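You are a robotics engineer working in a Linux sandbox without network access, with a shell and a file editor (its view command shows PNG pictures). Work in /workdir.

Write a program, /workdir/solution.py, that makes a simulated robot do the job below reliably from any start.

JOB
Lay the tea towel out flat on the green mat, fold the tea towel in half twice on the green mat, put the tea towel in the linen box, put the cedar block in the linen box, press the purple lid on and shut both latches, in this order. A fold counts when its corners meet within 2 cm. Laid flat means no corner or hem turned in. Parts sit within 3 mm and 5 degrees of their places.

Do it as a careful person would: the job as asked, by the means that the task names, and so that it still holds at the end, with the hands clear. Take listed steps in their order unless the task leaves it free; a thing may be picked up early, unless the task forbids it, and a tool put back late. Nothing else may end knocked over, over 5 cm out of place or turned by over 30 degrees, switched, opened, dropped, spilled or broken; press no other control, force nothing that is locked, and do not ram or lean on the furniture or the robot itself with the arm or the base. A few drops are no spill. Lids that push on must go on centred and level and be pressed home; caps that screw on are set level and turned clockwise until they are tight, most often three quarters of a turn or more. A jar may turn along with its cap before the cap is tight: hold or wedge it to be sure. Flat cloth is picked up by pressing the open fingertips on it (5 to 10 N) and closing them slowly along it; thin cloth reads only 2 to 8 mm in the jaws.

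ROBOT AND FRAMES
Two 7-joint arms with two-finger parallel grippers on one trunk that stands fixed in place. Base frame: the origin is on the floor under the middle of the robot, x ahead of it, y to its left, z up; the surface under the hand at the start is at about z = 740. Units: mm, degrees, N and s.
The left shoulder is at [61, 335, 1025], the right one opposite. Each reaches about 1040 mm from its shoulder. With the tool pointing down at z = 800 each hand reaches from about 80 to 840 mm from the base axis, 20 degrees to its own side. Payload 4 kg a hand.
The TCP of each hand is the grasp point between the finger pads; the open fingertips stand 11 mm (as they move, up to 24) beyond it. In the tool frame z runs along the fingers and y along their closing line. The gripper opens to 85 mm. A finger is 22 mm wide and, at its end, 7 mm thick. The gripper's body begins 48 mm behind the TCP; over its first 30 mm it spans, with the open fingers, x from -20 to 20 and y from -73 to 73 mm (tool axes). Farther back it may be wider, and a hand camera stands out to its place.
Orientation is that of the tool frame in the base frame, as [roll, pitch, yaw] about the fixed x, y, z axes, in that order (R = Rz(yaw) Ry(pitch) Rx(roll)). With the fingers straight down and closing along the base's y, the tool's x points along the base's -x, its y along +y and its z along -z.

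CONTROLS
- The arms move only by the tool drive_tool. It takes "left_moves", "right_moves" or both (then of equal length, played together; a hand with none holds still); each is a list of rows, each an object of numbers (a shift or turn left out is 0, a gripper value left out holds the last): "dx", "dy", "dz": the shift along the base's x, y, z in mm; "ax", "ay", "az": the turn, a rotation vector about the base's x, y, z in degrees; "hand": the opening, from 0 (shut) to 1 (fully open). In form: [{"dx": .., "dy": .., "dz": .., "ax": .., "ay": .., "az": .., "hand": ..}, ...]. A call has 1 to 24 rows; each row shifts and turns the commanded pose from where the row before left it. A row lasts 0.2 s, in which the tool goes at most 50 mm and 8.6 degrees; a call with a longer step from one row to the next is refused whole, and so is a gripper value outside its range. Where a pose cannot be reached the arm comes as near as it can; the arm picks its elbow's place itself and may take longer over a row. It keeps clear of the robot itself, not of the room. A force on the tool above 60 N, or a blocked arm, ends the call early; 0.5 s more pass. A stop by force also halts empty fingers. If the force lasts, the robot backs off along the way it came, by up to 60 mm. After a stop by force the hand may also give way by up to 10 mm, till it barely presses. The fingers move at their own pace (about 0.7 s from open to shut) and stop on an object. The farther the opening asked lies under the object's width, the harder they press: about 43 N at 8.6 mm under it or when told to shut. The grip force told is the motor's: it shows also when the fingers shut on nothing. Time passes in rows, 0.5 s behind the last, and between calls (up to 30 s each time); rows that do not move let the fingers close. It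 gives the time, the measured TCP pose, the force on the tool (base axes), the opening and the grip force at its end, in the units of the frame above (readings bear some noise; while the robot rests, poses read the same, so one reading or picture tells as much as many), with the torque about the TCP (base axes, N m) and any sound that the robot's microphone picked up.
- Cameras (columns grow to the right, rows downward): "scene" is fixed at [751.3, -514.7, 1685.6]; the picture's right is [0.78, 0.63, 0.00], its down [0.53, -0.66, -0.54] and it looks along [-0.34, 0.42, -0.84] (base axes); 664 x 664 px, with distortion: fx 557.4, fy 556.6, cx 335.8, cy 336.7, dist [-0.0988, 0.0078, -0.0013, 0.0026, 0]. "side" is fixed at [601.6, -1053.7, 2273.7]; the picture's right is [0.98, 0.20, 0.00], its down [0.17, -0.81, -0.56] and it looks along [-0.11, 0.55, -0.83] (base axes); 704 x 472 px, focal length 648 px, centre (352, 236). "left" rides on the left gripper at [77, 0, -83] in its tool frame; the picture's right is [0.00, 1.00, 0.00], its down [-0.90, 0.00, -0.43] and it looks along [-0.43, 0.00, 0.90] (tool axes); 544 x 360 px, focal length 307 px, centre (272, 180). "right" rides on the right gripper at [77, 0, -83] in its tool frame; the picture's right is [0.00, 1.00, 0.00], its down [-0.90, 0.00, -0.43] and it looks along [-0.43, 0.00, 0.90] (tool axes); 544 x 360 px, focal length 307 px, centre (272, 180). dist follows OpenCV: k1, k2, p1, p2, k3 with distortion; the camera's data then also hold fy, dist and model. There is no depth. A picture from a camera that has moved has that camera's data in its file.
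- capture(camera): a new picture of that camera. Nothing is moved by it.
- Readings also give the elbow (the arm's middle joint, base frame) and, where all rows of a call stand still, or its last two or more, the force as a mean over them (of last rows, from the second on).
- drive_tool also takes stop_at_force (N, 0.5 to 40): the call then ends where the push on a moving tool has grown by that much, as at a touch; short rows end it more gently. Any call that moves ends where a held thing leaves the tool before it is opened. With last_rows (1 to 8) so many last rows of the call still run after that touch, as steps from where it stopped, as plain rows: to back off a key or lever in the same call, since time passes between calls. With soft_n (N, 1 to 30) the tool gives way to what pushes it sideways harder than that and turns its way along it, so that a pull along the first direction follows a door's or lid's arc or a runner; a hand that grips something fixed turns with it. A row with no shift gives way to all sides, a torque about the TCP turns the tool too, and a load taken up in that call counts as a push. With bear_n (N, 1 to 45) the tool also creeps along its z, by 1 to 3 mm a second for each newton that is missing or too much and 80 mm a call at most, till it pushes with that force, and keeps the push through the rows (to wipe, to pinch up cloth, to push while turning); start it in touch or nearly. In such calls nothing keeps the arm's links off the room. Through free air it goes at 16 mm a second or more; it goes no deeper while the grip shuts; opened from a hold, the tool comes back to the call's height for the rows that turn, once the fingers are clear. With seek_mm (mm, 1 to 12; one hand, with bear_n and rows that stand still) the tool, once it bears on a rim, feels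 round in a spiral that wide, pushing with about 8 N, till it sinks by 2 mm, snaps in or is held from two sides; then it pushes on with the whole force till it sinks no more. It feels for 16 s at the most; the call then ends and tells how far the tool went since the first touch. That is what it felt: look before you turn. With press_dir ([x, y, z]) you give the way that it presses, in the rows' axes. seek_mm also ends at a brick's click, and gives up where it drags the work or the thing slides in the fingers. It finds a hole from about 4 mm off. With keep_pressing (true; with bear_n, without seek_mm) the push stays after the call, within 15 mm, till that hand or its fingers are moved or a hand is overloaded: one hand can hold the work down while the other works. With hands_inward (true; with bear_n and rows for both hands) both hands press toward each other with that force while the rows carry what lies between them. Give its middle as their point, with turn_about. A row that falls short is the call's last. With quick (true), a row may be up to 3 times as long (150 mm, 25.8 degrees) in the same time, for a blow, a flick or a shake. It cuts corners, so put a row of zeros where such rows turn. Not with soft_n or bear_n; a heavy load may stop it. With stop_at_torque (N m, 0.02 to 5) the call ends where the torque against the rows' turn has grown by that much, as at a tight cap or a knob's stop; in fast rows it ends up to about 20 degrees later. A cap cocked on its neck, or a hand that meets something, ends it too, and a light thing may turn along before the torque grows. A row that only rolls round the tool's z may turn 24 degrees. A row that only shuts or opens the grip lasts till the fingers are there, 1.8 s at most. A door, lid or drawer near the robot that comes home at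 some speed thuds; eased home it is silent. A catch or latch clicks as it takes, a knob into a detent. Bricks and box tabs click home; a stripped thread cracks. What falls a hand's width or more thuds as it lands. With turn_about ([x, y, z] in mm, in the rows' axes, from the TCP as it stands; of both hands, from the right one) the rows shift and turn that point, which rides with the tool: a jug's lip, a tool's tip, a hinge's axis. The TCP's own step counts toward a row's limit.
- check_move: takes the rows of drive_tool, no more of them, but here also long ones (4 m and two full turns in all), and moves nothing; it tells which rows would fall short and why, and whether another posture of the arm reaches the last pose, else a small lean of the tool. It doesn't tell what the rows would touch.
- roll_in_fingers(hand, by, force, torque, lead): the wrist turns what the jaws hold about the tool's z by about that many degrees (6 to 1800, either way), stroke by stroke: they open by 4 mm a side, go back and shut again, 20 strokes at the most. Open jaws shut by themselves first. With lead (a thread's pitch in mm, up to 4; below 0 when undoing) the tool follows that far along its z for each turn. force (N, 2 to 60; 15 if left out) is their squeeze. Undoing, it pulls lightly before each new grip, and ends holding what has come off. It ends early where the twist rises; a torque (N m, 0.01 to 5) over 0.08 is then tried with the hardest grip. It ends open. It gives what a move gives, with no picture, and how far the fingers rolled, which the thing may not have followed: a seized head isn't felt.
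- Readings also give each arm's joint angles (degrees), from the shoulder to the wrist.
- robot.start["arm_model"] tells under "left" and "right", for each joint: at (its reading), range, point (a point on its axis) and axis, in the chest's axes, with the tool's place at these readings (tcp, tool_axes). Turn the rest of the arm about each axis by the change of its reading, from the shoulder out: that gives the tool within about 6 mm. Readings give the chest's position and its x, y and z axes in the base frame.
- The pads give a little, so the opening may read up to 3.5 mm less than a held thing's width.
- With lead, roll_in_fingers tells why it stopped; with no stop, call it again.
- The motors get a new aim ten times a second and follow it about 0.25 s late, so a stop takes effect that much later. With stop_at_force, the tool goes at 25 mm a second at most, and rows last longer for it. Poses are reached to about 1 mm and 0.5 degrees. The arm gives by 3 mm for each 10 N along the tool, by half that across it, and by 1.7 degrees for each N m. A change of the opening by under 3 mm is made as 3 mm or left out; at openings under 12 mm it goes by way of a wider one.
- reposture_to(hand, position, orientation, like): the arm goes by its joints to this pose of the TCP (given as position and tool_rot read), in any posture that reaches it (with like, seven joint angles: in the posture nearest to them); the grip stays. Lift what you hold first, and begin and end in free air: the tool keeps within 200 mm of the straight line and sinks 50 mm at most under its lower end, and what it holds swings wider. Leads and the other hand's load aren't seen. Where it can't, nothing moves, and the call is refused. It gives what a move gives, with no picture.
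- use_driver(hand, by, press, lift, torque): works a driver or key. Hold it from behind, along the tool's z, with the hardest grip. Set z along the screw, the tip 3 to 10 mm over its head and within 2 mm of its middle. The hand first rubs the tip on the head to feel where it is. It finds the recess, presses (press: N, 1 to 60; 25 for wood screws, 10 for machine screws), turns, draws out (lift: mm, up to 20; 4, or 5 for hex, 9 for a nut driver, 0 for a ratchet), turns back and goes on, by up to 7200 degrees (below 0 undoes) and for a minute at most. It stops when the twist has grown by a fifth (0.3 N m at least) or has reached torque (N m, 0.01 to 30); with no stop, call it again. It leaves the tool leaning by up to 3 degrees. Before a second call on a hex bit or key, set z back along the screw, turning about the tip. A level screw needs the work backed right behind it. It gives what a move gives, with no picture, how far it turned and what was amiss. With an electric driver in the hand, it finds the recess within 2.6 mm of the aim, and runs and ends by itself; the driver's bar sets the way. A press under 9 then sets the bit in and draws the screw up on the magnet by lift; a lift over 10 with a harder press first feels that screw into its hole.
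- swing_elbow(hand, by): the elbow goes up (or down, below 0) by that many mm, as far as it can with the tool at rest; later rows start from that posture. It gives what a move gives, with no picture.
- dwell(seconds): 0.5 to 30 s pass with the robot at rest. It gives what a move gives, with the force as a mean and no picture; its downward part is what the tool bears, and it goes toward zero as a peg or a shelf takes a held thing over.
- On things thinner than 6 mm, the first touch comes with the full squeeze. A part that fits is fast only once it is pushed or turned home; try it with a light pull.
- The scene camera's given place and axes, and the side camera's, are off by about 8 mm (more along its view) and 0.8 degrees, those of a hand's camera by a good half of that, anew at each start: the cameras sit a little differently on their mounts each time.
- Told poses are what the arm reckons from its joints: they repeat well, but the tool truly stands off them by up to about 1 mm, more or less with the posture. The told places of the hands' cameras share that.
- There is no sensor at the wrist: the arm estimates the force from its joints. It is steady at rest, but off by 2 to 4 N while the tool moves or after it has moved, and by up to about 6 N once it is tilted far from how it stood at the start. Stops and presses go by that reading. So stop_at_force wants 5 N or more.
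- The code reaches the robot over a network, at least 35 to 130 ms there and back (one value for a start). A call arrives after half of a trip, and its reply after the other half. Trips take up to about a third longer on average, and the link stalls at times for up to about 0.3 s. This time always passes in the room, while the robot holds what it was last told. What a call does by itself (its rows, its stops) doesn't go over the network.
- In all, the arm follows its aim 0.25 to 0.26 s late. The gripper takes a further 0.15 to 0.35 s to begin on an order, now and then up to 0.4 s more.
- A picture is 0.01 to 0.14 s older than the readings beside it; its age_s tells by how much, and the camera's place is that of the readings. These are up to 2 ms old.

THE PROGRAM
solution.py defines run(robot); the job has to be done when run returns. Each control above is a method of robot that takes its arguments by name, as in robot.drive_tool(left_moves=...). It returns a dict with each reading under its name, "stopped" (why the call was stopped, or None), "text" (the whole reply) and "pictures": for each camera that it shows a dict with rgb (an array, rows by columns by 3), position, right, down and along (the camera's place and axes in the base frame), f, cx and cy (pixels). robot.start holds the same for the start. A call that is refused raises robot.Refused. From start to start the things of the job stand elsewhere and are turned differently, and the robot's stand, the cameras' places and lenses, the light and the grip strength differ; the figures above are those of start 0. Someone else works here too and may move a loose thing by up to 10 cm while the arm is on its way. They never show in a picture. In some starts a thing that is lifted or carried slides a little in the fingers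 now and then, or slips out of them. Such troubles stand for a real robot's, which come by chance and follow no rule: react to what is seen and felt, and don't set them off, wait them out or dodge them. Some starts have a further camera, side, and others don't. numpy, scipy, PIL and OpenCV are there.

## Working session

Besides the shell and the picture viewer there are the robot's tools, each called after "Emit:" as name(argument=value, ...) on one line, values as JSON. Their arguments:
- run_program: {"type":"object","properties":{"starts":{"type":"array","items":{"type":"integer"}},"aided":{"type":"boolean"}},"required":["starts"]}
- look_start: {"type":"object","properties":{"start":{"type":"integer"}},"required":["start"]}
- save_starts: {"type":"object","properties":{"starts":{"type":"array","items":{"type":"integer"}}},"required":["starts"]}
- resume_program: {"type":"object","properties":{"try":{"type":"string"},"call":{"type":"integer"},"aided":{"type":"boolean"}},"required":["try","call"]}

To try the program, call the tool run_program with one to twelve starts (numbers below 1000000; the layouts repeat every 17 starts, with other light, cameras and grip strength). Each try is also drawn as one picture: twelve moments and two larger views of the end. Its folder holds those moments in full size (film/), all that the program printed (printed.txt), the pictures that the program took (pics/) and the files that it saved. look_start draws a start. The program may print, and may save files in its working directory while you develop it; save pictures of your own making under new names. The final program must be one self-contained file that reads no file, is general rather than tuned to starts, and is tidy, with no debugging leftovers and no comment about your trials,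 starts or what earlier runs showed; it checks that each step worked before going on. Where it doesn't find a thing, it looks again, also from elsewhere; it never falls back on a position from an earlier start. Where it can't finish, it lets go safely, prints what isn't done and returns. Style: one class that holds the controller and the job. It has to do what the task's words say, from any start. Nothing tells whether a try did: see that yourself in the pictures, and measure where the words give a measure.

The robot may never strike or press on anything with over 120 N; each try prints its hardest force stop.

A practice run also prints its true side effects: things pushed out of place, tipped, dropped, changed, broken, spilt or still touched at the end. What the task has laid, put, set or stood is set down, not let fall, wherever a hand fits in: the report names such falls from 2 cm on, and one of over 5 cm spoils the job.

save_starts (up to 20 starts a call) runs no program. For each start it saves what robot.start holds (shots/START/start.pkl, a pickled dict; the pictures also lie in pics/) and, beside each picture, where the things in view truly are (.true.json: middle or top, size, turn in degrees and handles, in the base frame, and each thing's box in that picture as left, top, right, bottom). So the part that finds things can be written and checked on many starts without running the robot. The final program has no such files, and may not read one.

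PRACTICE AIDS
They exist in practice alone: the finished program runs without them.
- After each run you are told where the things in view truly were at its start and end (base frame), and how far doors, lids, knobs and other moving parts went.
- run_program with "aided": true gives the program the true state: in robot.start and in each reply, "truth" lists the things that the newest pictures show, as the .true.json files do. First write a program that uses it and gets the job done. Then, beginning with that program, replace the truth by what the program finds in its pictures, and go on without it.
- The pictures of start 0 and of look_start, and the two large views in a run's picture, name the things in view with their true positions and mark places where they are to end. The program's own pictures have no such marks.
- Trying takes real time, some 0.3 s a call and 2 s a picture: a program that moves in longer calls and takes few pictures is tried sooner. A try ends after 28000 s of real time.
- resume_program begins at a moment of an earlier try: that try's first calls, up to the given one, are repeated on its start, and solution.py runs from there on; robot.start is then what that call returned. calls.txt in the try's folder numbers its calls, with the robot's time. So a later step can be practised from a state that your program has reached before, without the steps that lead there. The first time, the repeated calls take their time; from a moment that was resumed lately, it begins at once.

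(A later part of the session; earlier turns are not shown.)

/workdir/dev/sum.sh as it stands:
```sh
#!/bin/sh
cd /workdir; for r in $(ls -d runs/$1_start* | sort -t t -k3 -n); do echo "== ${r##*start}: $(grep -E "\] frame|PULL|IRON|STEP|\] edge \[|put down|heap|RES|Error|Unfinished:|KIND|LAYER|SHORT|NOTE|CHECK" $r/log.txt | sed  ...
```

```bash
cd /workdir && cat src/52_spread.py src/70_pack.py
```

```text
    # ---------------------------------------------------------------- laying the towel out

    def spread_towel(self, towel):
        """Works on the towel till it is seen to lie flat on the mat, and returns its frame."""
        turns, tried = 0, set()
        for _ in range(40):
            frame = towel and self.towel_frame(towel)
            if towel is None or towel['area'] < 12000:
                self.fetch_towel()
            elif frame and frame['flat']:
                self.say('STEP FLAT')
                return frame
            elif self.tired(): pass
            elif frame and frame['share'] > 0.96 and frame['cut'] and 'iron' not in tried:
                self.iron_corners(frame['cut'])
                tried.add('iron')
            elif frame and frame['share'] > 0.95 and frame['dent'] < 10 and frame['lack'] < 20 and not frame['cut'] and 'pull' not in tried:
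                self.pull_edge(frame)
                tried.add('pull')
            elif frame and turns < 6:
                self.turn_over(frame)
                turns, tried = turns + 1, set()
            else:
                self.unfurl_from(towel['corners'] + towel['tips'])
                turns, tried = 0, set()
            towel = self.look_at_mat()
        raise Unfinished('the tea towel is not laid flat')

    def look_at_mat(self):
        self.go({'left': self.view_pose('left', self.on_mat(-10, 0), 460, 180)}, opening=85)
        return self.see_towel(self.shoot('left'), self.mat[:2], (230, 290))

    def fetch_towel(self):
        """Finds the towel where it lies off the mat, and starts on it."""
        heap = self.find('tea towel', self.spot_towel, 400, 180)
        box = self.places.get('box')
        if box is not None and norm(heap - box[:2]) < 150:
            place = box[:2] + np.clip(heap - box[:2], (-50, -30), (50, 30))
            self.unfurl_from([dict(place=place + [0, 24], inward=toward(-90))])
            return
        corners = self.see_corners(self.last_picture, heap, (190, 210), TABLE_Z + 2)
        if not corners:
            corners = self.see_corners(self.look_at('left', heap + [0, 90], 280, 150), heap, (190, 210), TABLE_Z + 2)
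        corners.sort(key=lambda corner: -corner['score'] - corner['place'][1] / 500)
        self.say('heap', heap, [(np.round(c['place']).tolist(), round(float(c['score']), 2)) for c in corners])
        self.unfurl_from(corners + [dict(place=heap + toward(way) * 55, inward=-toward(way)) for way in (180, 135)])

    def plan_start(self, end):
        """The hand for a corner or a tip by which the towel is first lifted, and its plan; None if neither can take it."""
        first = 'left' if self.mat_coordinates(end['place'])[1] > -90 else 'right'
        for hand in (first, other(first)):
            along = self.mat[2] - SIDE[hand] * 90
            plan = self.plan_corner(hand, end, along) if 'long' in end else self.plan_tip(hand, end, along + 35)
            if plan:
                return hand, *plan
        return None

    def unfurl_from(self, ends):
        """Takes the towel by the first of these corners and tips that a hand can reach, and unfurls it. A corner has
        to show again from close by; else those that do show from there come first."""
        for _ in range(10):
            if not ends:
                return
            end, *ends = ends
            plan = self.plan_start(end)
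            if plan and 'long' in end:
                self.send({other(plan[0]): self.rest_pose(other(plan[0]))})
                self.hover({plan[0]: plan[1]})
                found = self.corners_below(plan[0], end['place'], 190)
                corner = self.same_corner(end, found, 130) or (end if 'close' in end else None)
                self.say('corner', end['place'], heading(end['long']), corner and corner['place'])
                if corner is None:
                    ends = [dict(new, close=True) for new in found if new['score'] > 0.3] + ends
                end, plan = corner, corner and self.plan_start(corner)
            if plan:
                hand, pose, yaw = plan
                twist = np.sign(wrap(heading(end['short']) - heading(end['long']))) if 'long' in end else 1
                self.send({other(hand): self.rest_pose(other(hand))})
                self.hover({hand: pose})
                if not (self.pinch_firmly({hand: pose}, {hand: unit(pose[:2] - end['place'])}) and self.unfurl(hand, yaw, twist)):
                    self.put_down()
                return

    def unfurl(self, hand, yaw, twist):
        """With one corner in the hand, the other hand takes the opposite corner from the end of the towel's train.
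        Laid down by that diagonal, the towel shows the corner at the end of the long edge, and is laid flat by that
        edge. `twist` is 1 where the corner's short edge runs to the left of its long one, else -1."""
        side, helper = SIDE[hand], other(hand)
        along, trail = self.mat[2] - side * 90, side * twist
        yaws = {hand: yaw - 35 * twist}
        self.move({hand: self.above(hand, self.pose(hand), 140)}, step=25)
        train = [(60, -side * 60, 420), (20, -side * 150, 500), (20, -side * 115, 470), (20, side * 280, 190)]
        if not (self.holds_cloth(hand) and self.carry(yaws, (0, 0), train)):
            return False
        self.trace('train')

        towel = self.look_beside(helper, self.on_mat(30, -side * 20))
        if towel is None:
            return False
        cloth = towel['xy'][towel['cloth']]
        end = cloth[np.argmax(cloth @ toward(along))]
        near, far = (cloth[np.linalg.norm(cloth - end, axis=1) < reach].mean(0) for reach in (35, 70))
        inward = unit(far - end)
        plan = self.plan_tip(helper, dict(place=near - inward * 22, inward=inward), along + 180)
        if plan is None or norm(near - self.pose(hand)[:2]) < 200:
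            return False
        self.hover({helper: plan[0]})
        if not self.pinch_firmly({helper: plan[0]}, {helper: inward}):
            return False
        yaws[helper] = plan[1]
        if not self.carry(yaws, (0, min(self.span(), 380)), [(20, 70 * side, 230), (trail * -150, 20, 290)]):
            return False
        line = (0, self.draw_taut(440) - 6)
        self.peek('diagonal')
        if not self.carry(yaws, line, [(trail * x, 20, z) for x, z in ((-170, 270), (-145, 225), (-40, 145), (70, 65), (135, 25))]):
            return False
        self.release([helper], PINCH_WIDTH)

        expected = self.on_mat(trail * -10, 20 - side * (280 - line[1] / 2))
        towel = self.look_beside(helper, expected)
        ends = [] if towel is None else [corner for corner in towel['corners'] if corner['long'] @ toward(along) < -0.4] + towel['tips']
        ends = [end for end in ends if 280 < norm(end['place'] - self.pose(hand)[:2]) < 400 and norm(end['place'] - expected[:2]) < 130]
        self.say('ends', expected, [(np.round(e['place']).tolist(), 'long' in e) for e in ends])
        plan = self.plan_end(helper, ends[0], along + 180, trail) if ends else None
        if plan is None:
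            return False
        self.hover({helper: plan[0]})
        if 'long' in ends[0]:
            plan = self.plan_corner(helper, self.corner_again(helper, ends[0], 40), along + 180) or plan
        if not self.pinch_firmly({helper: plan[0]}, {helper: unit(plan[0][:2] - ends[0]['place'])}):
            return False
        self.move({hand: self.above(hand, self.pose(hand), 70) for hand in SIDE}, step=25)
        return self.lay_out({hand: yaw, helper: plan[1]}, 290, 350, 263)

    def look_beside(self, hand, place):
        """Looks at the mat round a place while the other hand goes on holding the towel."""
        self.send({hand: self.view_pose(hand, np.r_[place[:2], MAT_Z], 320, SIDE[hand] * 180)}, opening={hand: 85})
        return self.see_towel(self.shoot(hand), place[:2], (170, 230))

    def plan_end(self, hand, end, goal, trail):
        """Plans the pinch of a corner or a tip at the end of a long edge, which is to run along the heading `goal`."""
        if 'long' in end:
            return self.plan_corner(hand, end, goal)
        return self.plan_tip(hand, end, goal + 45 * trail * SIDE[hand])

    def lay_out(self, yaws, slack, taut, drop):
        """Hangs the towel by its long edge, `drop` long, over the mat's near side, draws that edge taut and drags
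        the towel down toward the far side. Tells whether the hands held it to the end."""
        if not self.carry(yaws, (0, min(self.span() - 8, slack)), [(x, 0, drop + 55) for x in (-90, -150)]):
            return False
        line = (0, self.draw_taut(taut) - 3)
        if not (self.carry(yaws, line, [(-195, 0, drop + 37), (-172, 0, drop + 3), (drop - 171, 0, 44)])
                and self.carry(yaws, line, [(drop - 149, 0, 24), (drop - 140, 0, 8)], step=12)):
            return False
        self.unroll_hem(toward(self.mat[2]), 282 - drop if drop < 250 else 20)
        return True

    def turn_over(self, frame):
        """Takes a towel that lies about open by its near edge and lays it out the other side up."""
        ends = dict(left=frame['corners'][0], right=frame['corners'][3])
        self.say('TURN', -1, [(np.round(e['place']).tolist(), round(float(e['score']), 2)) for e in ends.values()])
        yaws = {hand: side * 90 + self.mat[2] for hand, side in SIDE.items()}
        self.hover({hand: self.plan_sweep(hand, end['place'] + end['long'] * 12, end['short'], 1, (yaws[hand], 0, 0))[0][0]
                    for hand, end in ends.items()})
        ends = {hand: self.corner_again(hand, end, 15) for hand, end in ends.items()}
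        edges = {hand: end['place'] + end['long'] * 12 for hand, end in ends.items()}
        self.say('KIND', 3)
        if not (self.gather_edge(edges, {hand: end['short'] for hand, end in ends.items()}, 1) and self.lay_out(yaws, 355, 380, 235)):
            self.put_down()

    def towel_frame(self, towel):
        """For a towel that lies about open on the mat: its corners (near left, far left, far right, near right),
        with a score of 0 for those that don't lie bare, and how far the outline is drawn in between them."""
        outline = towel['outline'][~towel['hidden']]
        _, angle, size = self.rectangle(outline)
        axes = turn2(wrap(angle - 90, 180)).T
        if towel['area'] < 0.7 * np.prod(TOWEL_SIZE) or np.abs(size - TOWEL_SIZE).max() > 70:
            return None
        corners = []
        for signs in np.array([[-1, 1], [1, 1], [1, -1], [-1, -1]]):
            short, long = -signs[:, None] * axes
            tip = outline[np.argmin(outline @ (long + short))]
            near = outline[np.linalg.norm(outline - tip, axis=1) < 26]
            corner = dict(place=(near @ short).min() * short + (near @ long).min() * long, long=long, short=short, score=0)
            corners.append(next((bare for bare in towel['corners'] if norm(bare['place'] - tip) < 9 and bare['long'] @ long > 0.7), corner))
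        places = np.array([corner['place'] for corner in corners])
        dent = max(cv2.pointPolygonTest(places.astype(np.float32), tuple(map(float, point)), True) for point in outline[::4])
        lack = np.max(np.tile(TOWEL_SIZE[::-1], 2) - np.linalg.norm(places - np.roll(places, -1, 0), axis=1))
        share = towel['area'] / np.prod(TOWEL_SIZE)
        corners = [dict(corner, gap=np.linalg.norm(outline - corner['place'], axis=1).min()) for corner in corners]
        cut = [corner for corner in corners if corner['gap'] > 4.6]
        flat = lack < 9 and dent < 8 and share > 0.99 and not cut and self.over_mat(places, 2).all()
        self.say('frame', np.round(places).tolist(), 'dent', dent, 'lack', lack, 'bare', np.array([c['score'] for c in corners]) * 10, 'share', share * 100, 'gaps', np.array([c['gap'] for c in corners]))
        return dict(corners=corners, places=places, towel=towel, share=share, dent=dent, lack=lack, cut=cut, flat=flat)

    def iron_corners(self, corners):
        """Strokes corners that stand up or lie turned over on top outward with the shut fingertips, and presses them down."""
        for corner in corners:
            out = -unit(corner['long'] + corner['short'])
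            hand = 'left' if self.mat_coordinates(corner['place'])[1] > 0 else 'right'
            yaw = SIDE[hand] * 180 + wrap(heading(out) + 90, 180)
            reach = 2 * min(corner['gap'], 30) + 20
            way = [self.holding(hand, np.r_[corner['place'] - out * inset, MAT_Z + z], yaw) for inset, z in ((reach, 50), (reach, 5), (7, 5))]
            self.say('IRON', hand, corner['place'], corner['gap'])
            self.go({hand: way[0]}, opening={hand: 0})
            self.move({hand: way[1]}, step=20)
            self.move({hand: way[2]}, step=8)
            self.press([hand], 6, 3)
            self.lift([hand], 60, step=30)

    def pull_edge(self, frame):
        """Draws wrinkles out: the shut fingertips press on the long edge that lags more behind its place,
        each where its half of that edge lags most, and slide it there."""
        places, out = self.mat_coordinates(frame['places']), TOWEL_SIZE[1] / 2 + 10
        ends = dict(left=places[:2, 1].min(), right=places[2:, 1].max())
        plans = []
        for way in (1, -1):
            spots = {}
            for hand, side in SIDE.items():
                edge = [(self.mat_coordinates(self.cloth_ends(frame['towel'], self.on_mat(0, ends[hand] - side * inset)[:2], self.mat[2])[int(way > 0)]), bonus)
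                        for inset, bonus in ((15, 0), (45, 2), (80, 4), (110, 1))]
                spots[hand] = min(edge, key=lambda spot: way * spot[0][0] - spot[1])[0]
            plans.append((sum(out - way * x for x, _ in spots.values()), way, spots))
        _, way, spots = max(plans, key=lambda plan: plan[0])
        middle = places[:, 1].mean()
        spare = np.clip(TOWEL_SIZE[0] - np.ptp(places[[1, 2] if way > 0 else [0, 3], 1]), 0, 30)
        poses = {hand: self.holding(hand, self.on_mat(x - way * 9, y, 9), SIDE[hand] * 270) for hand, (x, y) in spots.items()}
        shifts = {hand: turn2(self.mat[2]) @ [way * max(4, out - way * x), np.clip(middle, -10, 10) - middle + SIDE[hand] * spare / 2]
                  for hand, (x, y) in spots.items()}
        self.say('PULL', way, *spots.values(), *shifts.values())
        self.slide(poses, shifts)

    def slide(self, poses, shifts):
        """Presses the shut fingertips on the cloth, and moves them on by the shifts."""
        self.send({hand: self.above(hand, pose, 60) for hand, pose in poses.items()}, opening=0)
        self.move(poses, step=25)
        self.press(poses, 5)
        self.trace('pressed')
        count = math.ceil(max(map(norm, shifts.values())) / 8)
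        self.drive({hand: [{'dx': float(dx) / count, 'dy': float(dy) / count}] * count + [{}] for hand, (dx, dy) in shifts.items()},
                   bear_n=5, press_dir=[0, 0, -1])
        self.trace('pulled')
        self.lift(poses, 60, step=30)

    # ---------------------------------------------------------------- the block

    def find_box(self):
        return self.find('box', self.see_box, 370, 90)

    def plan_block(self, block, box):
        """The hand, its poses for taking the block and for setting it down, and the width that it grips.
        Both poses lean alike, across the closing line, so the block comes down as flat as it lay."""
        for slope, hand in itertools.product(range(0, 42, 3), SIDE):
            for turn, width in ((0, BLOCK_SIZE[1]), (180, BLOCK_SIZE[1]), (90, BLOCK_SIZE[0]), (270, BLOCK_SIZE[0])):
                height = 3 + 11 * math.sin(math.radians(slope))
                poses = [self.at_tip(hand, np.r_[xy, z + height], way + 180, toward(way) * slope, width) for xy, z, way in
                         ((block[:2], TABLE_Z, block[2] + turn), (box[:2], TABLE_Z + 4, self.bearing(hand, box)))]
                if abs(self.winding(hand, block, poses[0][3])) < 100 and all(
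                        self.reaches(hand, pose[:3] + [0, 0, dz], pose[4:]) for pose in poses for dz in (0, 110)):
                    return hand, *poses, width
        raise Unfinished('the block is out of reach')

    def take_block(self, box):
        """Picks the block up; returns the plan for it, or None if it is not in the hand."""
        block = self.find('block', self.see_block, 330)
        for _ in range(3):
            hand, take, put, width = self.plan_block(block, box)
            self.go({hand: shifted(take, dz=110)}, opening={hand: width + 32})
            self.travel({hand: self.backed(take, 45)})
            seen = self.see_block(self.shoot(hand), block, 70)
            if seen is None:
                return None
            moved, block = norm(seen[:2] - block[:2]) + abs(wrap(seen[2] - block[2], 180)) / 2, seen
            if moved < 8:
                break
        self.move({hand: take}, step=20)
        self.grip([hand], 0)
        self.lift([hand], 25, step=20)
        self.trace('block', [hand])
        if abs(self.opening(hand) - width + 2) < 6:
            return hand, put, width
        self.let_go(hand, width + 32)
        return None

    @staticmethod
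    def backed(pose, distance):
        """The pose drawn back along the fingers."""
        return shifted(pose, *(-distance * tool_axes(pose[3], pose[4:])[:, 2]))

    def let_go(self, hand, width):
        """Sets down what the hand holds, opens the hand and lifts it clear."""
        if self.opening(hand) > 1:
            self.lift([hand], TABLE_Z + 20 - self.pose(hand)[2], step=5, stop_at_force=6)
        self.grip([hand], width)
        self.travel({hand: self.level(hand)})

    def block_in_box(self, box):
        picture = self.look_at(self.nearer_hand(box), box, 370, SIDE[self.nearer_hand(box)] * 90)
        return any(patch['area'] > 700 and np.all(np.abs((patch['middle'] - box[:2]) @ turn2(box[2])) < (115, 85))
                   for patch in self.patches(picture, 'cedar', TABLE_Z + 30, box))

    def pack_block(self):
        for _ in range(5):
            box = self.find_box()
            plan = self.take_block(box)
            if plan is None:
                continue
            hand, put, width = plan
            if self.go({hand: shifted(put, dz=110)}, loaded=True) and self.opening(hand) > width / 2:
                self.move({hand: shifted(put, dz=45)}, step=25)
                self.let_go(hand, width + 14)
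            if self.block_in_box(box):
                return
        raise Unfinished('the cedar block is not in the box')
```

```bash
cd /workdir && cat dev/devjob.py dev/e59.py; sh dev/sum.sh 059 420
```

```text
import time, pickle
class Dev(Job):
    def __init__(s, robot):
        s.logf = open('log.txt', 'w', buffering=1); s.t0 = time.time(); s.n = 0; s.truth = {}
        for t in robot.start.get('truth') or []: s.truth[t['name'] + ('_top' if 'top' in t else '')] = t
        if 'arm_model' not in robot.start:
            robot.start['arm_model'] = {h: {'point': [0, [61, 335 * k, 0]]} for h, k in SIDE.items()}
        super().__init__(robot)
    def restore(s, st):
        s.white = {k: np.array(v) for k, v in st['white'].items()}; s.mount_error = {k: np.array(v) for k, v in st['mount_error'].items()}
        s.mat = np.array(st['mat']); s.mat_size = np.array(st['mat_size'])
    def resume(s):
        st = STS[min(STS, key=lambda t: abs(t - s.now['time_s']))]; s.restore(st); s.say('resumed', st['name']); return st['name']
    def say(s, *a):
        f = lambda x: np.round(x, 1).tolist() if isinstance(x, (np.ndarray, float)) else x
        print(f"[{s.now['time_s']:.0f}s {time.time()-s.t0:.0f}r]", *map(f, a), file=s.logf)
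    def trace(s, tag, hands=('left', 'right')):
        L = s.now
        s.say(tag, *[f"{h[0].upper()} {np.round(s.pose(h)).astype(int).tolist()} z={L[h+'_position'][2]} F={L[h+'_ft_force']} w={L[h+'_gripper_width']} g={L[h+'_gripper_force']:.0f} j={[int(v) for v in L[h+'_joint angles']]}".replace(', ', ',') for h in hands], (L['stopped'] or '')[8:40])
    def drive(s, rows, **o):
        ok = super().drive(rows, **o)
        t = s.now['text'].split('time_s')[0].strip()
        if (t or not ok) and 'as much as was asked' not in (s.now['stopped'] or ''): s.say('NOTE', (t or s.now['stopped'])[:260].replace('\n', ' | '))
        for k in s.now:
            if 'sound' in k or 'heard' in k or 'micro' in k: s.say('SOUND', k, s.now[k])
        return ok
    def move(s, ways, *a, **o):
        ok = super().move(ways, *a, **o)
        if not ok and not s.now['stopped']:
            for h, w in ways.items():
                e = s.pose(h) - np.atleast_2d(w)[-1]
                if norm(e[:3]) > 10 or norm(e[3:]) > 5: s.say('SHORT', h, np.atleast_2d(w)[-1], 'err', e, [int(v) for v in s.now[h + '_joint angles']], s.pose(h))
            s.say('TEXT', [l[:200] for l in s.now['text'].split(chr(10)) if not l.startswith(('left_', 'right_', 'time_s', 'chest', 'truth'))][:3])
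        return ok
    def shoot(s, cam, tag=''):
        rep = s.robot.capture(camera=cam); p = rep['pictures'][cam]
        for t in rep.get('truth') or []: s.truth[t['name'] + ('_top' if 'top' in t else '')] = t
        s.n += 1
        tag = tag or sys._getframe(1).f_code.co_name
        t = [t for t in rep.get('truth') or [] if t['name'] == 'tea towel']
        s.say('cap', s.n, cam, tag, *([str(np.array(t[0]['own_corners'], int).tolist()).replace(' ', ''), t[0]['lies_open'], t[0]['top_z']] if t and tag != 'calibrate' else []))
        q = s.develop(cam, p)
        if cam in SIDE: s.last_picture = q
        pickle.dump(dict(p, truth=rep.get('truth'), tag=tag, cam=cam, last={k: v for k, v in s.now.items() if k not in ('pictures', 'text', 'truth')},
                         white=s.white, mount_error=s.mount_error, mat=s.mat, mat_size=s.mat_size, box=getattr(s, 'box', None)), open(f'c{s.n:03d}.pkl', 'wb'))
        return q
    def tl(s, cam='scene', tag='x'):
        s.shoot(cam, tag); T = s.truth
        if T: s.say(tag, 'lid', T['linen box lid']['centre'], T['linen box lid']['yaw'], T['linen box lid']['tilt'], 'box', T['linen box']['centre'], T['linen box']['yaw'], 'latches', T['linen box right latch']['now'], T['linen box left latch']['now'])
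    def res(s, k):
        if 'tea towel' not in s.truth: return
        c = np.array(s.truth['tea towel']['own_corners']); d = np.linalg.norm(c[:, None] - c, axis=2)
        s.say(f'RES{k}', np.r_[d[0, 1], d[3, 2]] if k == 1 else np.r_[d[0, 1], d[3, 2], d[0, 3], d[1, 2], d.max()])
    def tired(s):
        if s.now['time_s'] > s.limit: raise TimeoutError
    def peek(s, tag): s.shoot('scene', tag)
import sys
def run(robot):
    s = Dev(robot); s.limit = 480
    try:
        s.work(); s.tl()
    except Exception:
        import traceback; s.say(traceback.format_exc()[-600:])
== 1: 26 done find the mat a|31 heap|d6 l50 s82|K3|d3 l2 s101|182 FLAT|224 F1 True|RES1 [5,19]|226 CHECK [285,202] 97|254 F2 True|RES2 [6,5,9,14,14]|258 CHECK [206,142] 95|295 IN True|301 CHECK stripes 3741 3741 [148,42]|RES3 [20,10,19,46,46]|301 done lay the tea to|333 done put the cedar |NOTE stopped in row 16 (left hand):|SHORT right|417 done press the lid |NOTE stopped in row 12 (left hand):|NOTE stopped in row 2 (left
== 2: 17 done find the mat a|21 heap|d7 l80 s78|K3|d6 l2 s100|171 FLAT|216 F1 True|RES1 [4,6]|219 CHECK [286,202] 97|248 F2 True|RES2 [2,153,7,152,153]|253 CHECK [210,146] 91|253 CHECK [210,146] 91|NOTE stopped in row 2 (right hand):|d14 l61 s84|    if s.now['time_s'] > s.limit: raise TimeoutError|TimeoutError|
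== 3: 26 done find the mat a|30 heap|d14 l54 s80|K3|d2 l2 s101|177 FLAT|219 F1 True|RES1 [5,3]|222 CHECK [282,201] 98|251 F2 True|RES2 [4,3,9,12,12]|254 CHECK [201,141] 97|294 IN True|SHORT right|SHORT right|314 CHECK stripes 2799 2799 [144,42]|RES3 [25,15,4,13,25]|314 done lay the tea to|345 done put the cedar |NOTE stopped in row 13 (left hand):|SHORT right|430 done press the lid |SHORT left|488 done shut both latc|
== 5: 35 done find the mat a|39 heap|d10 l55 s82|K3|d4 l9 s101|I|d9 l7 s102|K3|d6 l8 s100|226 FLAT|SHORT right|SHORT right|269 F1 True|RES1 [5,18]|271 CHECK [284,202] 98|299 F2 True|RES2 [152,9,66,206,206]|303 CHECK [206,186] 74|303 CHECK [206,186] 74|d14 l47 s93|K3|d12 l31 s90|K3|d7 l5 s101|    if s.now['time_s'] > s.limit: raise TimeoutError|TimeoutError|
== 7: 24 done find the mat a|28 heap|d5 l50 s84|K3|d4 l2 s102|164 FLAT|200 F1 True|RES1 [4,7]|202 CHECK [286,203] 98|229 F2 True|RES2 [5,12,7,17,17]|234 CHECK [208,146] 96|272 IN True|SHORT right|SHORT right|SHORT left|SHORT right|290 CHECK stripes 3345 3345 [140,41]|RES3 [11,2,32,41,42]|290 done lay the tea to|322 done put the cedar |SHORT right|405 done press the lid |SHORT left|462 done shut both latc|
== 8: 38 done find the mat a|42 heap|d15 l20 s97|K3|d2 l7 s101|197 FLAT|233 F1 True|RES1 [3,4]|236 CHECK [287,201] 97|264 F2 True|RES2 [4,2,13,16,16]|267 CHECK [204,142] 98|306 IN True|313 CHECK stripes 3608 3555 [153,40]|RES3 [56,3,4,56,57]|313 done lay the tea to|344 done put the cedar |SHORT right|436 done press the lid |SHORT left|493 done shut both latc|
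== 9: 23 done find the mat a|26 heap|d11 l77 s79|K3|d2 l19 s100|P|d2 l26 s100|K3|d10 l49 s85|K3|d10 l18 s98|K3|d2 l49 s89|K3|d7 l50 s89|K3|d27 l30 s88|d13 l57 s80|    if s.now['time_s'] > s.limit: raise TimeoutError|TimeoutError|
== 11: 24 done find the mat a|29 heap|d10 l62 s77|K3|d6 l12 s102|I|d2 l6 s102|206 FLAT|242 F1 True|RES1 [22,15]|245 CHECK [294,203] 95|d35 l58 s82|K3|d5 l32 s92|K3|d8 l43 s92|K3|d8 l34 s92|K3|d7 l34 s91|    if s.now['time_s'] > s.limit: raise TimeoutError|TimeoutError|
== 12: 19 done find the mat a|23 heap|d9 l63 s79|K3|d2 l10 s101|P|d2 l3 s101|194 FLAT|237 F1 True|RES1 [7,17]|239 CHECK [284,202] 97|265 F2 True|RES2 [5,10,10,12,12]|269 CHECK [203,146] 96|304 IN True|317 CHECK stripes 3304 3304 [142,41]|RES3 [20,14,22,44,44]|317 done lay the tea to|347 done put the cedar |NOTE stopped in row 1 (left hand): |NOTE stopped in row 6 (right hand):|SHORT right|499 done press the lid |NOTE stoppe
== 14: 16 done find the mat a|20 heap|d9 l54 s83|K3|d4 l12 s98|I|d10 l6 s99|K3|d4 l2 s101|I|d3 l3 s101|221 FLAT|271 F1 True|RES1 [8,13]|274 CHECK [285,202] 98|305 F2 True|RES2 [172,11,17,163,172]|309 CHECK [205,156] 90|309 CHECK [205,156] 90|387 put down ['left']|d18 l94 s71|K3|d7 l4 s101|I|d7 l2 s102|K3|d4 l0 s102|I|I|d2 l1 s101|    if s.now['time_s'] > s.limit: raise TimeoutError|TimeoutError|
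== 22: 16 done find the mat a|21 heap|d9 l53 s81|K3|d13 l15 s99|K3|d6 l5 s102|I|d4 l-3 s102|K3|d3 l-1 s103|246 FLAT|293 F1 True|RES1 [6,4]|297 CHECK [286,204] 98|326 F2 True|RES2 [3,5,9,14,14]|330 CHECK [204,143] 98|368 IN True|374 CHECK stripes 3538 3538 [155,45]|RES3 [44,24,7,24,45]|374 done lay the tea to|407 done put the cedar |SHORT right|488 done press the lid |SHORT left|546 done shut both latc|
== 33: 38 done find the mat a|42 heap|d16 l63 s77|K3|d2 l11 s100|P|d2 l1 s102|193 FLAT|236 F1 True|RES1 [4,4]|239 CHECK [286,204] 98|270 F2 True|RES2 [2,3,10,12,12]|274 CHECK [207,146] 96|312 IN True|328 CHECK stripes 3781 3166 [142,102]|RES2 [83,42,64,132,132]|387 put down ['right']|d15 l65 s92|    if s.now['time_s'] > s.limit: raise TimeoutError|TimeoutError|
```

```bash
cd /workdir && for s in 1 12; do echo "== $s"; sed -n '/done put the cedar/,$p' runs/059_start$s/log.txt | grep -v ' cap ' | cut -c1-330; done
```

```text
== 1
[333s 1048r] STEP done put the cedar 
[342s 1063r] lid [440.0, 386.9, 754.1, -0.1, -0.0, 0.5]
[347s 1069r] handle [439.0, 387.7, 754.1, -0.0, 0.0, 0.0] [440.0, 386.9, 754.1, -0.1, -0.0, 0.0]
[352s 1077r] gripped L [440,388,774,180,0,0] z=773.7 F=[0.7,-0.6,0.6] w=26.7 g=38 j=[0,36,11,118,-15,26,23] 
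[357s 1089r] NOTE stopped in row 16 (left hand): the held thing left the tool; the commanded pose is now the measured one
[367s 1104r] lid [427.2, 38.1, 755.7, 0.1, 0.3, 1.5]
[383s 1130r] handle [426.7, 39.8, 755.7, -0.0, 0.0, 0.0] [427.2, 38.1, 755.7, 0.1, 0.0, 0.0]
[389s 1139r] gripped R [427,40,777,-180,0,0] z=776.6 F=[-0.2,1.2,4.3] w=26.7 g=42 j=[79,64,67,91,-62,69,1] 
[399s 1160r] SOUND heard snap
[399s 1160r] lid down (0, 0) 2.7
[408s 1176r] lid [476.6, -314.6, 810.1, -0.9, 0.2, 0.4]
[416s 1188r] press R [476,-314,836,-181,0,0] z=836.5 F=[-3.8,3.1,29.2] w=0.0 g=32 j=[45,48,70,111,-53,61,48] 
[417s 1190r] SHORT right [476.0, -314.5, 916.5, -180.7, 0.2, 0.1] err [0.2, 0.4, -13.2, -0.0, -0.1, 0.0] [48, 42, 76, 106, -45, 69, 42] [476.2, -314.1, 903.3, -180.7, 0.1, 0.1]
[417s 1190r] TEXT ["right joints allow a turn about the tool's z of: [240.0, -240.0]"]
[417s 1190r] STEP done press the lid 
[420s 1196r] latches 163.0 162.0 [0.0, 0.0]
[420s 1198r] x lid [478.0, -316.0, 807.0] 179.0 0 box [478.0, -316.0, 775.0] 179.0 latches 118.5 118.4
[432s 1219r] NOTE stopped in row 12 (left hand): the force on the tool passed its limit at 70 N (the readings are from after the stop) (hand on the other arm); the commanded pose is now the measured one
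[434s 1223r] NOTE stopped in row 2 (left hand): the arm was blocked (hand on something outside); the commanded pose is now the measured one
[447s 1254r] risen R [627,-320,831,-181,0,6] z=830.8 F=[2.2,0.7,-0.9] w=0.0 g=32 j=[9,47,22,77,-26,60,19] 
[449s 1260r] pushed R [609,-320,831,-181,0,6] z=830.9 F=[2.7,2.8,-0.9] w=0.0 g=30 j=[9,45,22,82,-26,57,20] 
[463s 1283r] latches 147.0 163.0 [0.0, 0.0]
[463s 1284r] x lid [446.0, -315.0, 807.0] 178.0 0 box [446.0, -315.0, 775.0] 178.0 latches 120.0 8.6
[476s 1303r] SHORT right [247.2, -297.9, 855.5, -181.9, -0.9, -27.0] err [0.3, -0.1, 68.8, -0.4, 0.1, 0.1] [58, 7, 18, 133, 20, 59, -55] [247.5, -298.0, 924.3, -182.3, -0.8, -26.9]
[476s 1303r] TEXT ['right hand out of reach, approached as far as the arm can: row 10 (row 10: the arm would meet the other arm; short by 27.0 mm and 0.0 degrees)', "right joints allow a turn about the tool's z of: [40.0, -230.0]", 'hardest press of base, trunk or arm so far: 59 N']
[476s 1304r] SHORT right [247.2, -297.9, 855.5, -181.9, -0.9, -27.0] err [0.2, -0.0, 68.9, -0.4, 0.1, 0.1] [58, 7, 18, 133, 20, 59, -55] [247.4, -297.9, 924.4, -182.3, -0.8, -26.9]
[476s 1304r] TEXT ['right hand out of reach, approached as far as the arm can: row 1 (row 1: the arm would meet the other arm; short by 34.0 mm and 0.0 degrees)', "right joints allow a turn about the tool's z of: [40.0, -230.0]", 'hardest press of base, trunk or arm so far: 59 N']
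[477s 1306r] SHORT right [247.2, -297.9, 780.5, -181.9, -0.9, -27.0] err [0.3, -0.0, 143.9, -0.4, 0.1, 0.1] [58, 7, 18, 133, 20, 59, -55] [247.5, -297.9, 924.4, -182.3, -0.8, -26.9]
[477s 1306r] TEXT ['right hand out of reach, approached as far as the arm can: row 1 (row 1: the arm would meet the other arm; short by 4.0 mm and 0.0 degrees)', "right joints allow a turn about the tool's z of: [10.0, -230.0]", 'hardest press of base, trunk or arm so far: 59 N']
[480s 1310r] SHORT left [483.5, -264.8, 897.5, 260.6, 5.2, -7.2] err [-2.1, 3.4, -23.4, 0.0, -0.7, 0.7] [60, 62, 24, 35, -23, 76, -127] [481.4, -261.4, 874.1, 260.7, 4.5, -6.5]
[480s 1310r] TEXT ["left joints allow a turn about the tool's z of: [320.0, -10.0]", 'hardest press of base, trunk or arm so far: 59 N', 'stops so far: 2, the hardest at 70 N']
[485s 1316r] latches 149.0 164.0 [0.0, 0.0]
[485s 1318r] x lid [448.0, -319.0, 807.0] 178.0 0 box [448.0, -319.0, 775.0] 178.0 latches 120.0 8.6
[509s 1351r] risen R [293,-328,824,-182,1,39] z=824.5 F=[-8.5,1.4,-0.5] w=0.0 g=32 j=[-11,39,40,135,-54,65,96] 
[511s 1355r] pushed R [297,-328,824,-182,1,39] z=824.5 F=[-12.1,-1.3,0.0] w=0.0 g=32 j=[-10,39,40,134,-54,65,95] 
[514s 1360r] SHORT left [489.1, -267.3, 897.2, 260.5, 7.2, -9.3] err [-7.8, 4.3, -25.0, 0.1, -1.2, 0.7] [61, 60, 22, 42, -21, 69, -126] [481.3, -263.0, 872.2, 260.6, 6.0, -8.6]
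[514s 1360r] TEXT ["left joints allow a turn about the tool's z of: [320.0, -50.0]", 'hardest press of base, trunk or arm so far: 59 N', 'stops so far: 2, the hardest at 70 N']
[520s 1366r] latches 149.0 147.0 [0.0, 0.0]
[520s 1368r] x lid [457.0, -322.0, 807.0] 178.0 0 box [457.0, -322.0, 775.0] 178.0 latches -0.0 8.6
[520s 1368r] STEP done shut both latc
[524s 1375r] x lid [457.0, -322.0, 807.0] 178.0 0 box [457.0, -322.0, 775.0] 178.0 latches -0.0 8.6
== 12
[347s 1103r] STEP done put the cedar 
[355s 1117r] lid [390.6, 386.4, 752.9, 0.4, 0.1, 0.5]
[359s 1123r] handle [389.4, 387.1, 752.9, -0.0, 0.0, 0.0] [390.6, 386.4, 752.9, 0.4, 0.0, 0.0]
[364s 1130r] gripped L [390,387,774,180,0,0] z=773.6 F=[-0.6,4.2,3.1] w=26.9 g=31 j=[3,33,18,127,-27,22,37] 
[365s 1132r] NOTE stopped in row 1 (left hand): the held thing left the tool; the commanded pose is now the measured one
[377s 1151r] lid [390.5, 384.9, 753.4, -0.1, 0.3, 0.4]
[381s 1155r] handle [389.7, 384.9, 753.4, -0.2, 0.0, 0.0] [390.5, 384.9, 753.4, -0.1, 0.0, 0.0]
[386s 1163r] gripped L [390,385,774,180,0,0] z=773.7 F=[0.3,3.0,6.0] w=26.9 g=32 j=[18,37,39,128,-49,30,59] 
[395s 1181r] lid down (0, 0) 0.3
[404s 1195r] lid [378.5, 38.7, 755.7, 0.8, 0.4, 1.4]
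[422s 1221r] handle [378.8, 44.2, 755.7, 0.5, 0.0, 0.0] [378.5, 38.7, 755.7, 0.8, 0.0, 0.0]
[423s 1223r] handle [378.0, 43.2, 755.7, 0.4, 0.0, 0.0] [378.8, 44.2, 755.7, 0.5, 0.0, 0.0]
[428s 1231r] gripped R [378,43,777,-180,0,0] z=776.9 F=[-0.1,0.0,4.6] w=26.9 g=32 j=[50,43,1,97,0,39,-48] 
[430s 1235r] NOTE stopped in row 6 (right hand): the held thing left the tool; the commanded pose is now the measured one
[451s 1267r] lid [380.1, 28.7, 754.7, 1.0, 0.6, 1.0]
[468s 1290r] handle [378.3, 34.0, 754.7, 0.6, 0.0, 0.0] [380.1, 28.7, 754.7, 1.0, 0.0, 0.0]
[468s 1293r] handle [377.8, 34.3, 754.7, 0.8, 0.0, 0.0] [378.3, 34.0, 754.7, 0.6, 0.0, 0.0]
[473s 1298r] gripped R [378,34,777,-179,0,0] z=777.1 F=[-0.4,-0.1,2.8] w=26.9 g=32 j=[29,48,-31,97,33,44,-76] 
[482s 1315r] SOUND heard snap
[482s 1315r] lid down (0, 0) 0.2
[491s 1330r] lid [426.6, -313.2, 811.0, 0.2, 1.1, 0.3]
[498s 1341r] press R [427,-313,837,-180,0,0] z=836.9 F=[-6.5,0.5,29.7] w=0.0 g=22 j=[-24,31,-37,117,30,40,-32] 
[499s 1342r] SHORT right [426.6, -313.1, 916.9, -179.6, 0.2, -0.5] err [-1.2, 0.1, -12.5, -0.5, -0.1, 0.5] [-29, 24, -43, 112, 21, 51, -24] [425.4, -313.0, 904.4, -180.1, 0.1, -0.0]
[499s 1342r] TEXT ["right joints allow a turn about the tool's z of: [250.0, -250.0]"]
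[499s 1342r] STEP done press the lid 
[503s 1347r] latches 163.0 162.0 [0.0, 0.0]
[503s 1348r] x lid [428.0, -315.0, 807.0] 180.0 0 box [428.0, -315.0, 775.0] 180.0 latches 118.5 118.4
[527s 1380r] risen R [587,-320,829,-180,1,6] z=829.2 F=[7.1,0.2,-3.7] w=0.0 g=22 j=[-25,49,-41,86,30,54,-23] 
[528s 1383r] pushed R [583,-322,830,-180,1,6] z=829.8 F=[11.8,-2.3,-5.6] w=0.0 g=22 j=[-26,48,-41,88,30,53,-23] 
[533s 1396r] NOTE stopped in row 9 (right hand): the arm was blocked (hand on the other arm); the commanded pose is now the measured one
[547s 1416r] latches 147.0 162.0 [0.0, 0.0]
[547s 1417r] x lid [417.0, -326.0, 807.0] 176.0 0 box [417.0, -326.0, 775.0] 176.0 latches 115.2 -0.0
[560s 1433r] SHORT right [217.4, -298.2, 854.2, -184.1, -2.4, -32.9] err [12.6, -17.5, 89.0, -1.2, 0.3, 1.9] [-14, 16, -69, 131, 31, 75, -79] [230.0, -315.7, 943.2, -185.3, -2.0, -31.0]
[560s 1433r] TEXT ['right hand out of reach, approached as far as the arm can: row 10 (row 10: the arm would meet the other arm; short by 22.0 mm and 2.0 degrees)', "right joints allow a turn about the tool's z of: [100.0, -60.0]", 'stops so far: 1']
[561s 1436r] SHORT right [217.4, -298.2, 854.2, -184.1, -2.4, -32.9] err [12.8, -17.4, 88.9, -1.3, 0.2, 2.0] [-14, 16, -69, 131, 31, 75, -79] [230.2, -315.6, 943.1, -185.4, -2.2, -30.9]
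[561s 1436r] TEXT ['right hand out of reach, approached as far as the arm can: row 1 (row 1: the arm would meet the other arm; short by 31.0 mm and 1.0 degrees)', "right joints allow a turn about the tool's z of: [100.0, -60.0]", 'stops so far: 1']
[562s 1438r] SHORT right [217.4, -298.2, 779.2, -184.1, -2.4, -32.9] err [12.8, -17.4, 164.0, -1.2, 0.2, 2.0] [-14, 16, -69, 131, 31, 75, -79] [230.2, -315.6, 943.2, -185.3, -2.1, -30.9]
[562s 1438r] TEXT ['right hand out of reach, approached as far as the arm can: row 1 (row 1: the arm would meet the other arm; short by 4.0 mm and 0.0 degrees)', "right joints allow a turn about the tool's z of: [80.0, -30.0]", 'stops so far: 1']
[563s 1442r] NOTE stopped in row 1 (left hand): the arm was blocked (forearm on the other arm); the commanded pose is now the measured one
[564s 1444r] NOTE stopped in row 2 (left hand): the arm was blocked (arm near the other arm); the commanded pose is now the measured one
[573s 1456r] latches 147.0 162.0 [0.0, 0.0]
[573s 1457r] x lid [419.0, -326.0, 807.0] 176.0 0 box [419.0, -326.0, 775.0] 176.0 latches 115.4 -0.0
[585s 1475r] SHORT right [217.5, -298.6, 854.2, -184.2, -2.4, -32.9] err [11.0, -17.0, 89.1, -1.3, -0.2, 1.3] [-17, 23, -77, 130, 33, 79, -87] [228.5, -315.6, 943.3, -185.4, -2.6, -31.6]
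[585s 1475r] TEXT ['right hand out of reach, approached as far as the arm can: row 10 (row 10: the arm would meet the other arm; short by 19.0 mm and 2.0 degrees)', "right joints allow a turn about the tool's z of: [100.0, -40.0]", 'the left forearm leant on something, up to 20 N']
[586s 1476r] SHORT right [217.5, -298.6, 854.2, -184.2, -2.4, -32.9] err [10.9, -16.6, 89.0, -1.2, -0.2, 1.5] [-17, 23, -77, 130, 33, 79, -87] [228.4, -315.2, 943.2, -185.4, -2.6, -31.4]
[586s 1476r] TEXT ['right hand out of reach, approached as far as the arm can: row 1 (row 1: the arm would meet the other arm; short by 30.0 mm and 1.0 degrees)', "right joints allow a turn about the tool's z of: [100.0, -30.0]", 'the left forearm leant on something, up to 18 N']
[586s 1479r] SHORT right [217.5, -298.6, 779.2, -184.2, -2.4, -32.9] err [10.8, -16.6, 163.9, -1.2, -0.2, 1.5] [-17, 23, -77, 130, 33, 79, -87] [228.3, -315.2, 943.1, -185.4, -2.6, -31.4]
[586s 1479r] TEXT ['right hand out of reach, approached as far as the arm can: row 1 (row 1: the arm would meet the other arm; short by 5.0 mm and 0.0 degrees)', "right joints allow a turn about the tool's z of: [100.0, -30.0]", 'the left forearm leant on something, up to 13 N']
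[588s 1483r] NOTE stopped in row 1 (left hand): the arm was blocked (forearm on the other arm); the commanded pose is now the measured one
[594s 1492r] latches 147.0 163.0 [0.0, 0.0]
[594s 1494r] x lid [419.0, -327.0, 807.0] 176.0 0 box [419.0, -327.0, 775.0] 176.0 latches 115.6 -0.0
[606s 1513r] SHORT right [219.1, -299.0, 854.2, -184.1, -2.4, -32.9] err [5.7, -8.5, 88.9, -0.5, 0.2, 0.4] [-12, 23, -75, 130, 32, 80, -88] [224.8, -307.5, 943.1, -184.6, -2.2, -32.5]
[606s 1513r] TEXT ['right hand out of reach, approached as far as the arm can: row 10 (row 10: the arm would meet the other arm; short by 9.0 mm and 1.0 degrees)', "right joints allow a turn about the tool's z of: [100.0, -20.0]", 'the left forearm leant on something, up to 9 N']
[606s 1514r] SHORT right [219.1, -299.0, 854.2, -184.1, -2.4, -32.9] err [5.7, -7.8, 88.6, -0.3, 0.1, 0.5] [-12, 23, -75, 130, 32, 80, -88] [224.8, -306.8, 942.8, -184.5, -2.3, -32.4]
[606s 1514r] TEXT ['right hand out of reach, approached as far as the arm can: row 1 (row 1: the arm would meet the other arm; short by 45.0 mm and 0.0 degrees)', "right joints allow a turn about the tool's z of: [100.0, -20.0]", 'the left forearm leant on something, up to 14 N']
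[607s 1516r] SHORT right [219.1, -299.0, 779.2, -184.1, -2.4, -32.9] err [5.6, -7.7, 163.5, -0.3, 0.1, 0.5] [-12, 23, -75, 130, 32, 80, -88] [224.7, -306.7, 942.7, -184.5, -2.3, -32.4]
[607s 1516r] TEXT ['right hand out of reach, approached as far as the arm can: row 1 (row 1: the arm would meet the other arm; short by 5.0 mm and 0.0 degrees)', "right joints allow a turn about the tool's z of: [100.0, -20.0]", 'the left forearm leant on something, up to 11 N']
[609s 1519r] NOTE stopped in row 1 (left hand): the arm was blocked (forearm on the other arm); the commanded pose is now the measured one
[609s 1521r] NOTE stopped in row 1 (left hand): the arm was blocked (forearm on the other arm); the commanded pose is now the measured one
[610s 1522r] NOTE stopped in row 1 (left hand): the arm was blocked (forearm on the other arm); the commanded pose is now the measured one
[613s 1527r] latches 146.0 163.0 [0.0, 0.0]
[613s 1529r] x lid [421.0, -326.0, 807.0] 176.0 0 box [421.0, -326.0, 775.0] 176.0 latches 115.8 -0.0
[636s 1569r] risen R [265,-332,822,-184,2,45] z=822.4 F=[-8.8,-3.9,-1.7] w=0.0 g=22 j=[-95,82,-84,134,48,55,-26] 
[637s 1572r] pushed R [269,-333,822,-184,2,45] z=822.3 F=[-13.2,-3.6,-1.7] w=0.0 g=22 j=[-94,82,-84,133,48,55,-26] 
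[640s 1577r] SHORT left [463.0, -274.4, 897.5, 258.5, 5.3, -7.2] err [-6.2, 0.7, -21.2, 0.0, -0.9, 0.7] [74, 75, 89, 38, -82, 93, -113] [456.8, -273.7, 876.3, 258.5, 4.5, -6.5]
[640s 1577r] TEXT ["left joints allow a turn about the tool's z of: [290.0, -60.0]", 'stops so far: 7']
[645s 1583r] latches 147.0 147.0 [0.0, 0.0]
[645s 1584r] x lid [428.0, -327.0, 807.0] 177.0 0 box [428.0, -327.0, 775.0] 177.0 latches -0.0 -0.0
[645s 1584r] STEP done shut both latc
[649s 1590r] x lid [428.0, -327.0, 807.0] 177.0 0 box [428.0, -327.0, 775.0] 177.0 latches -0.0 -0.0
```

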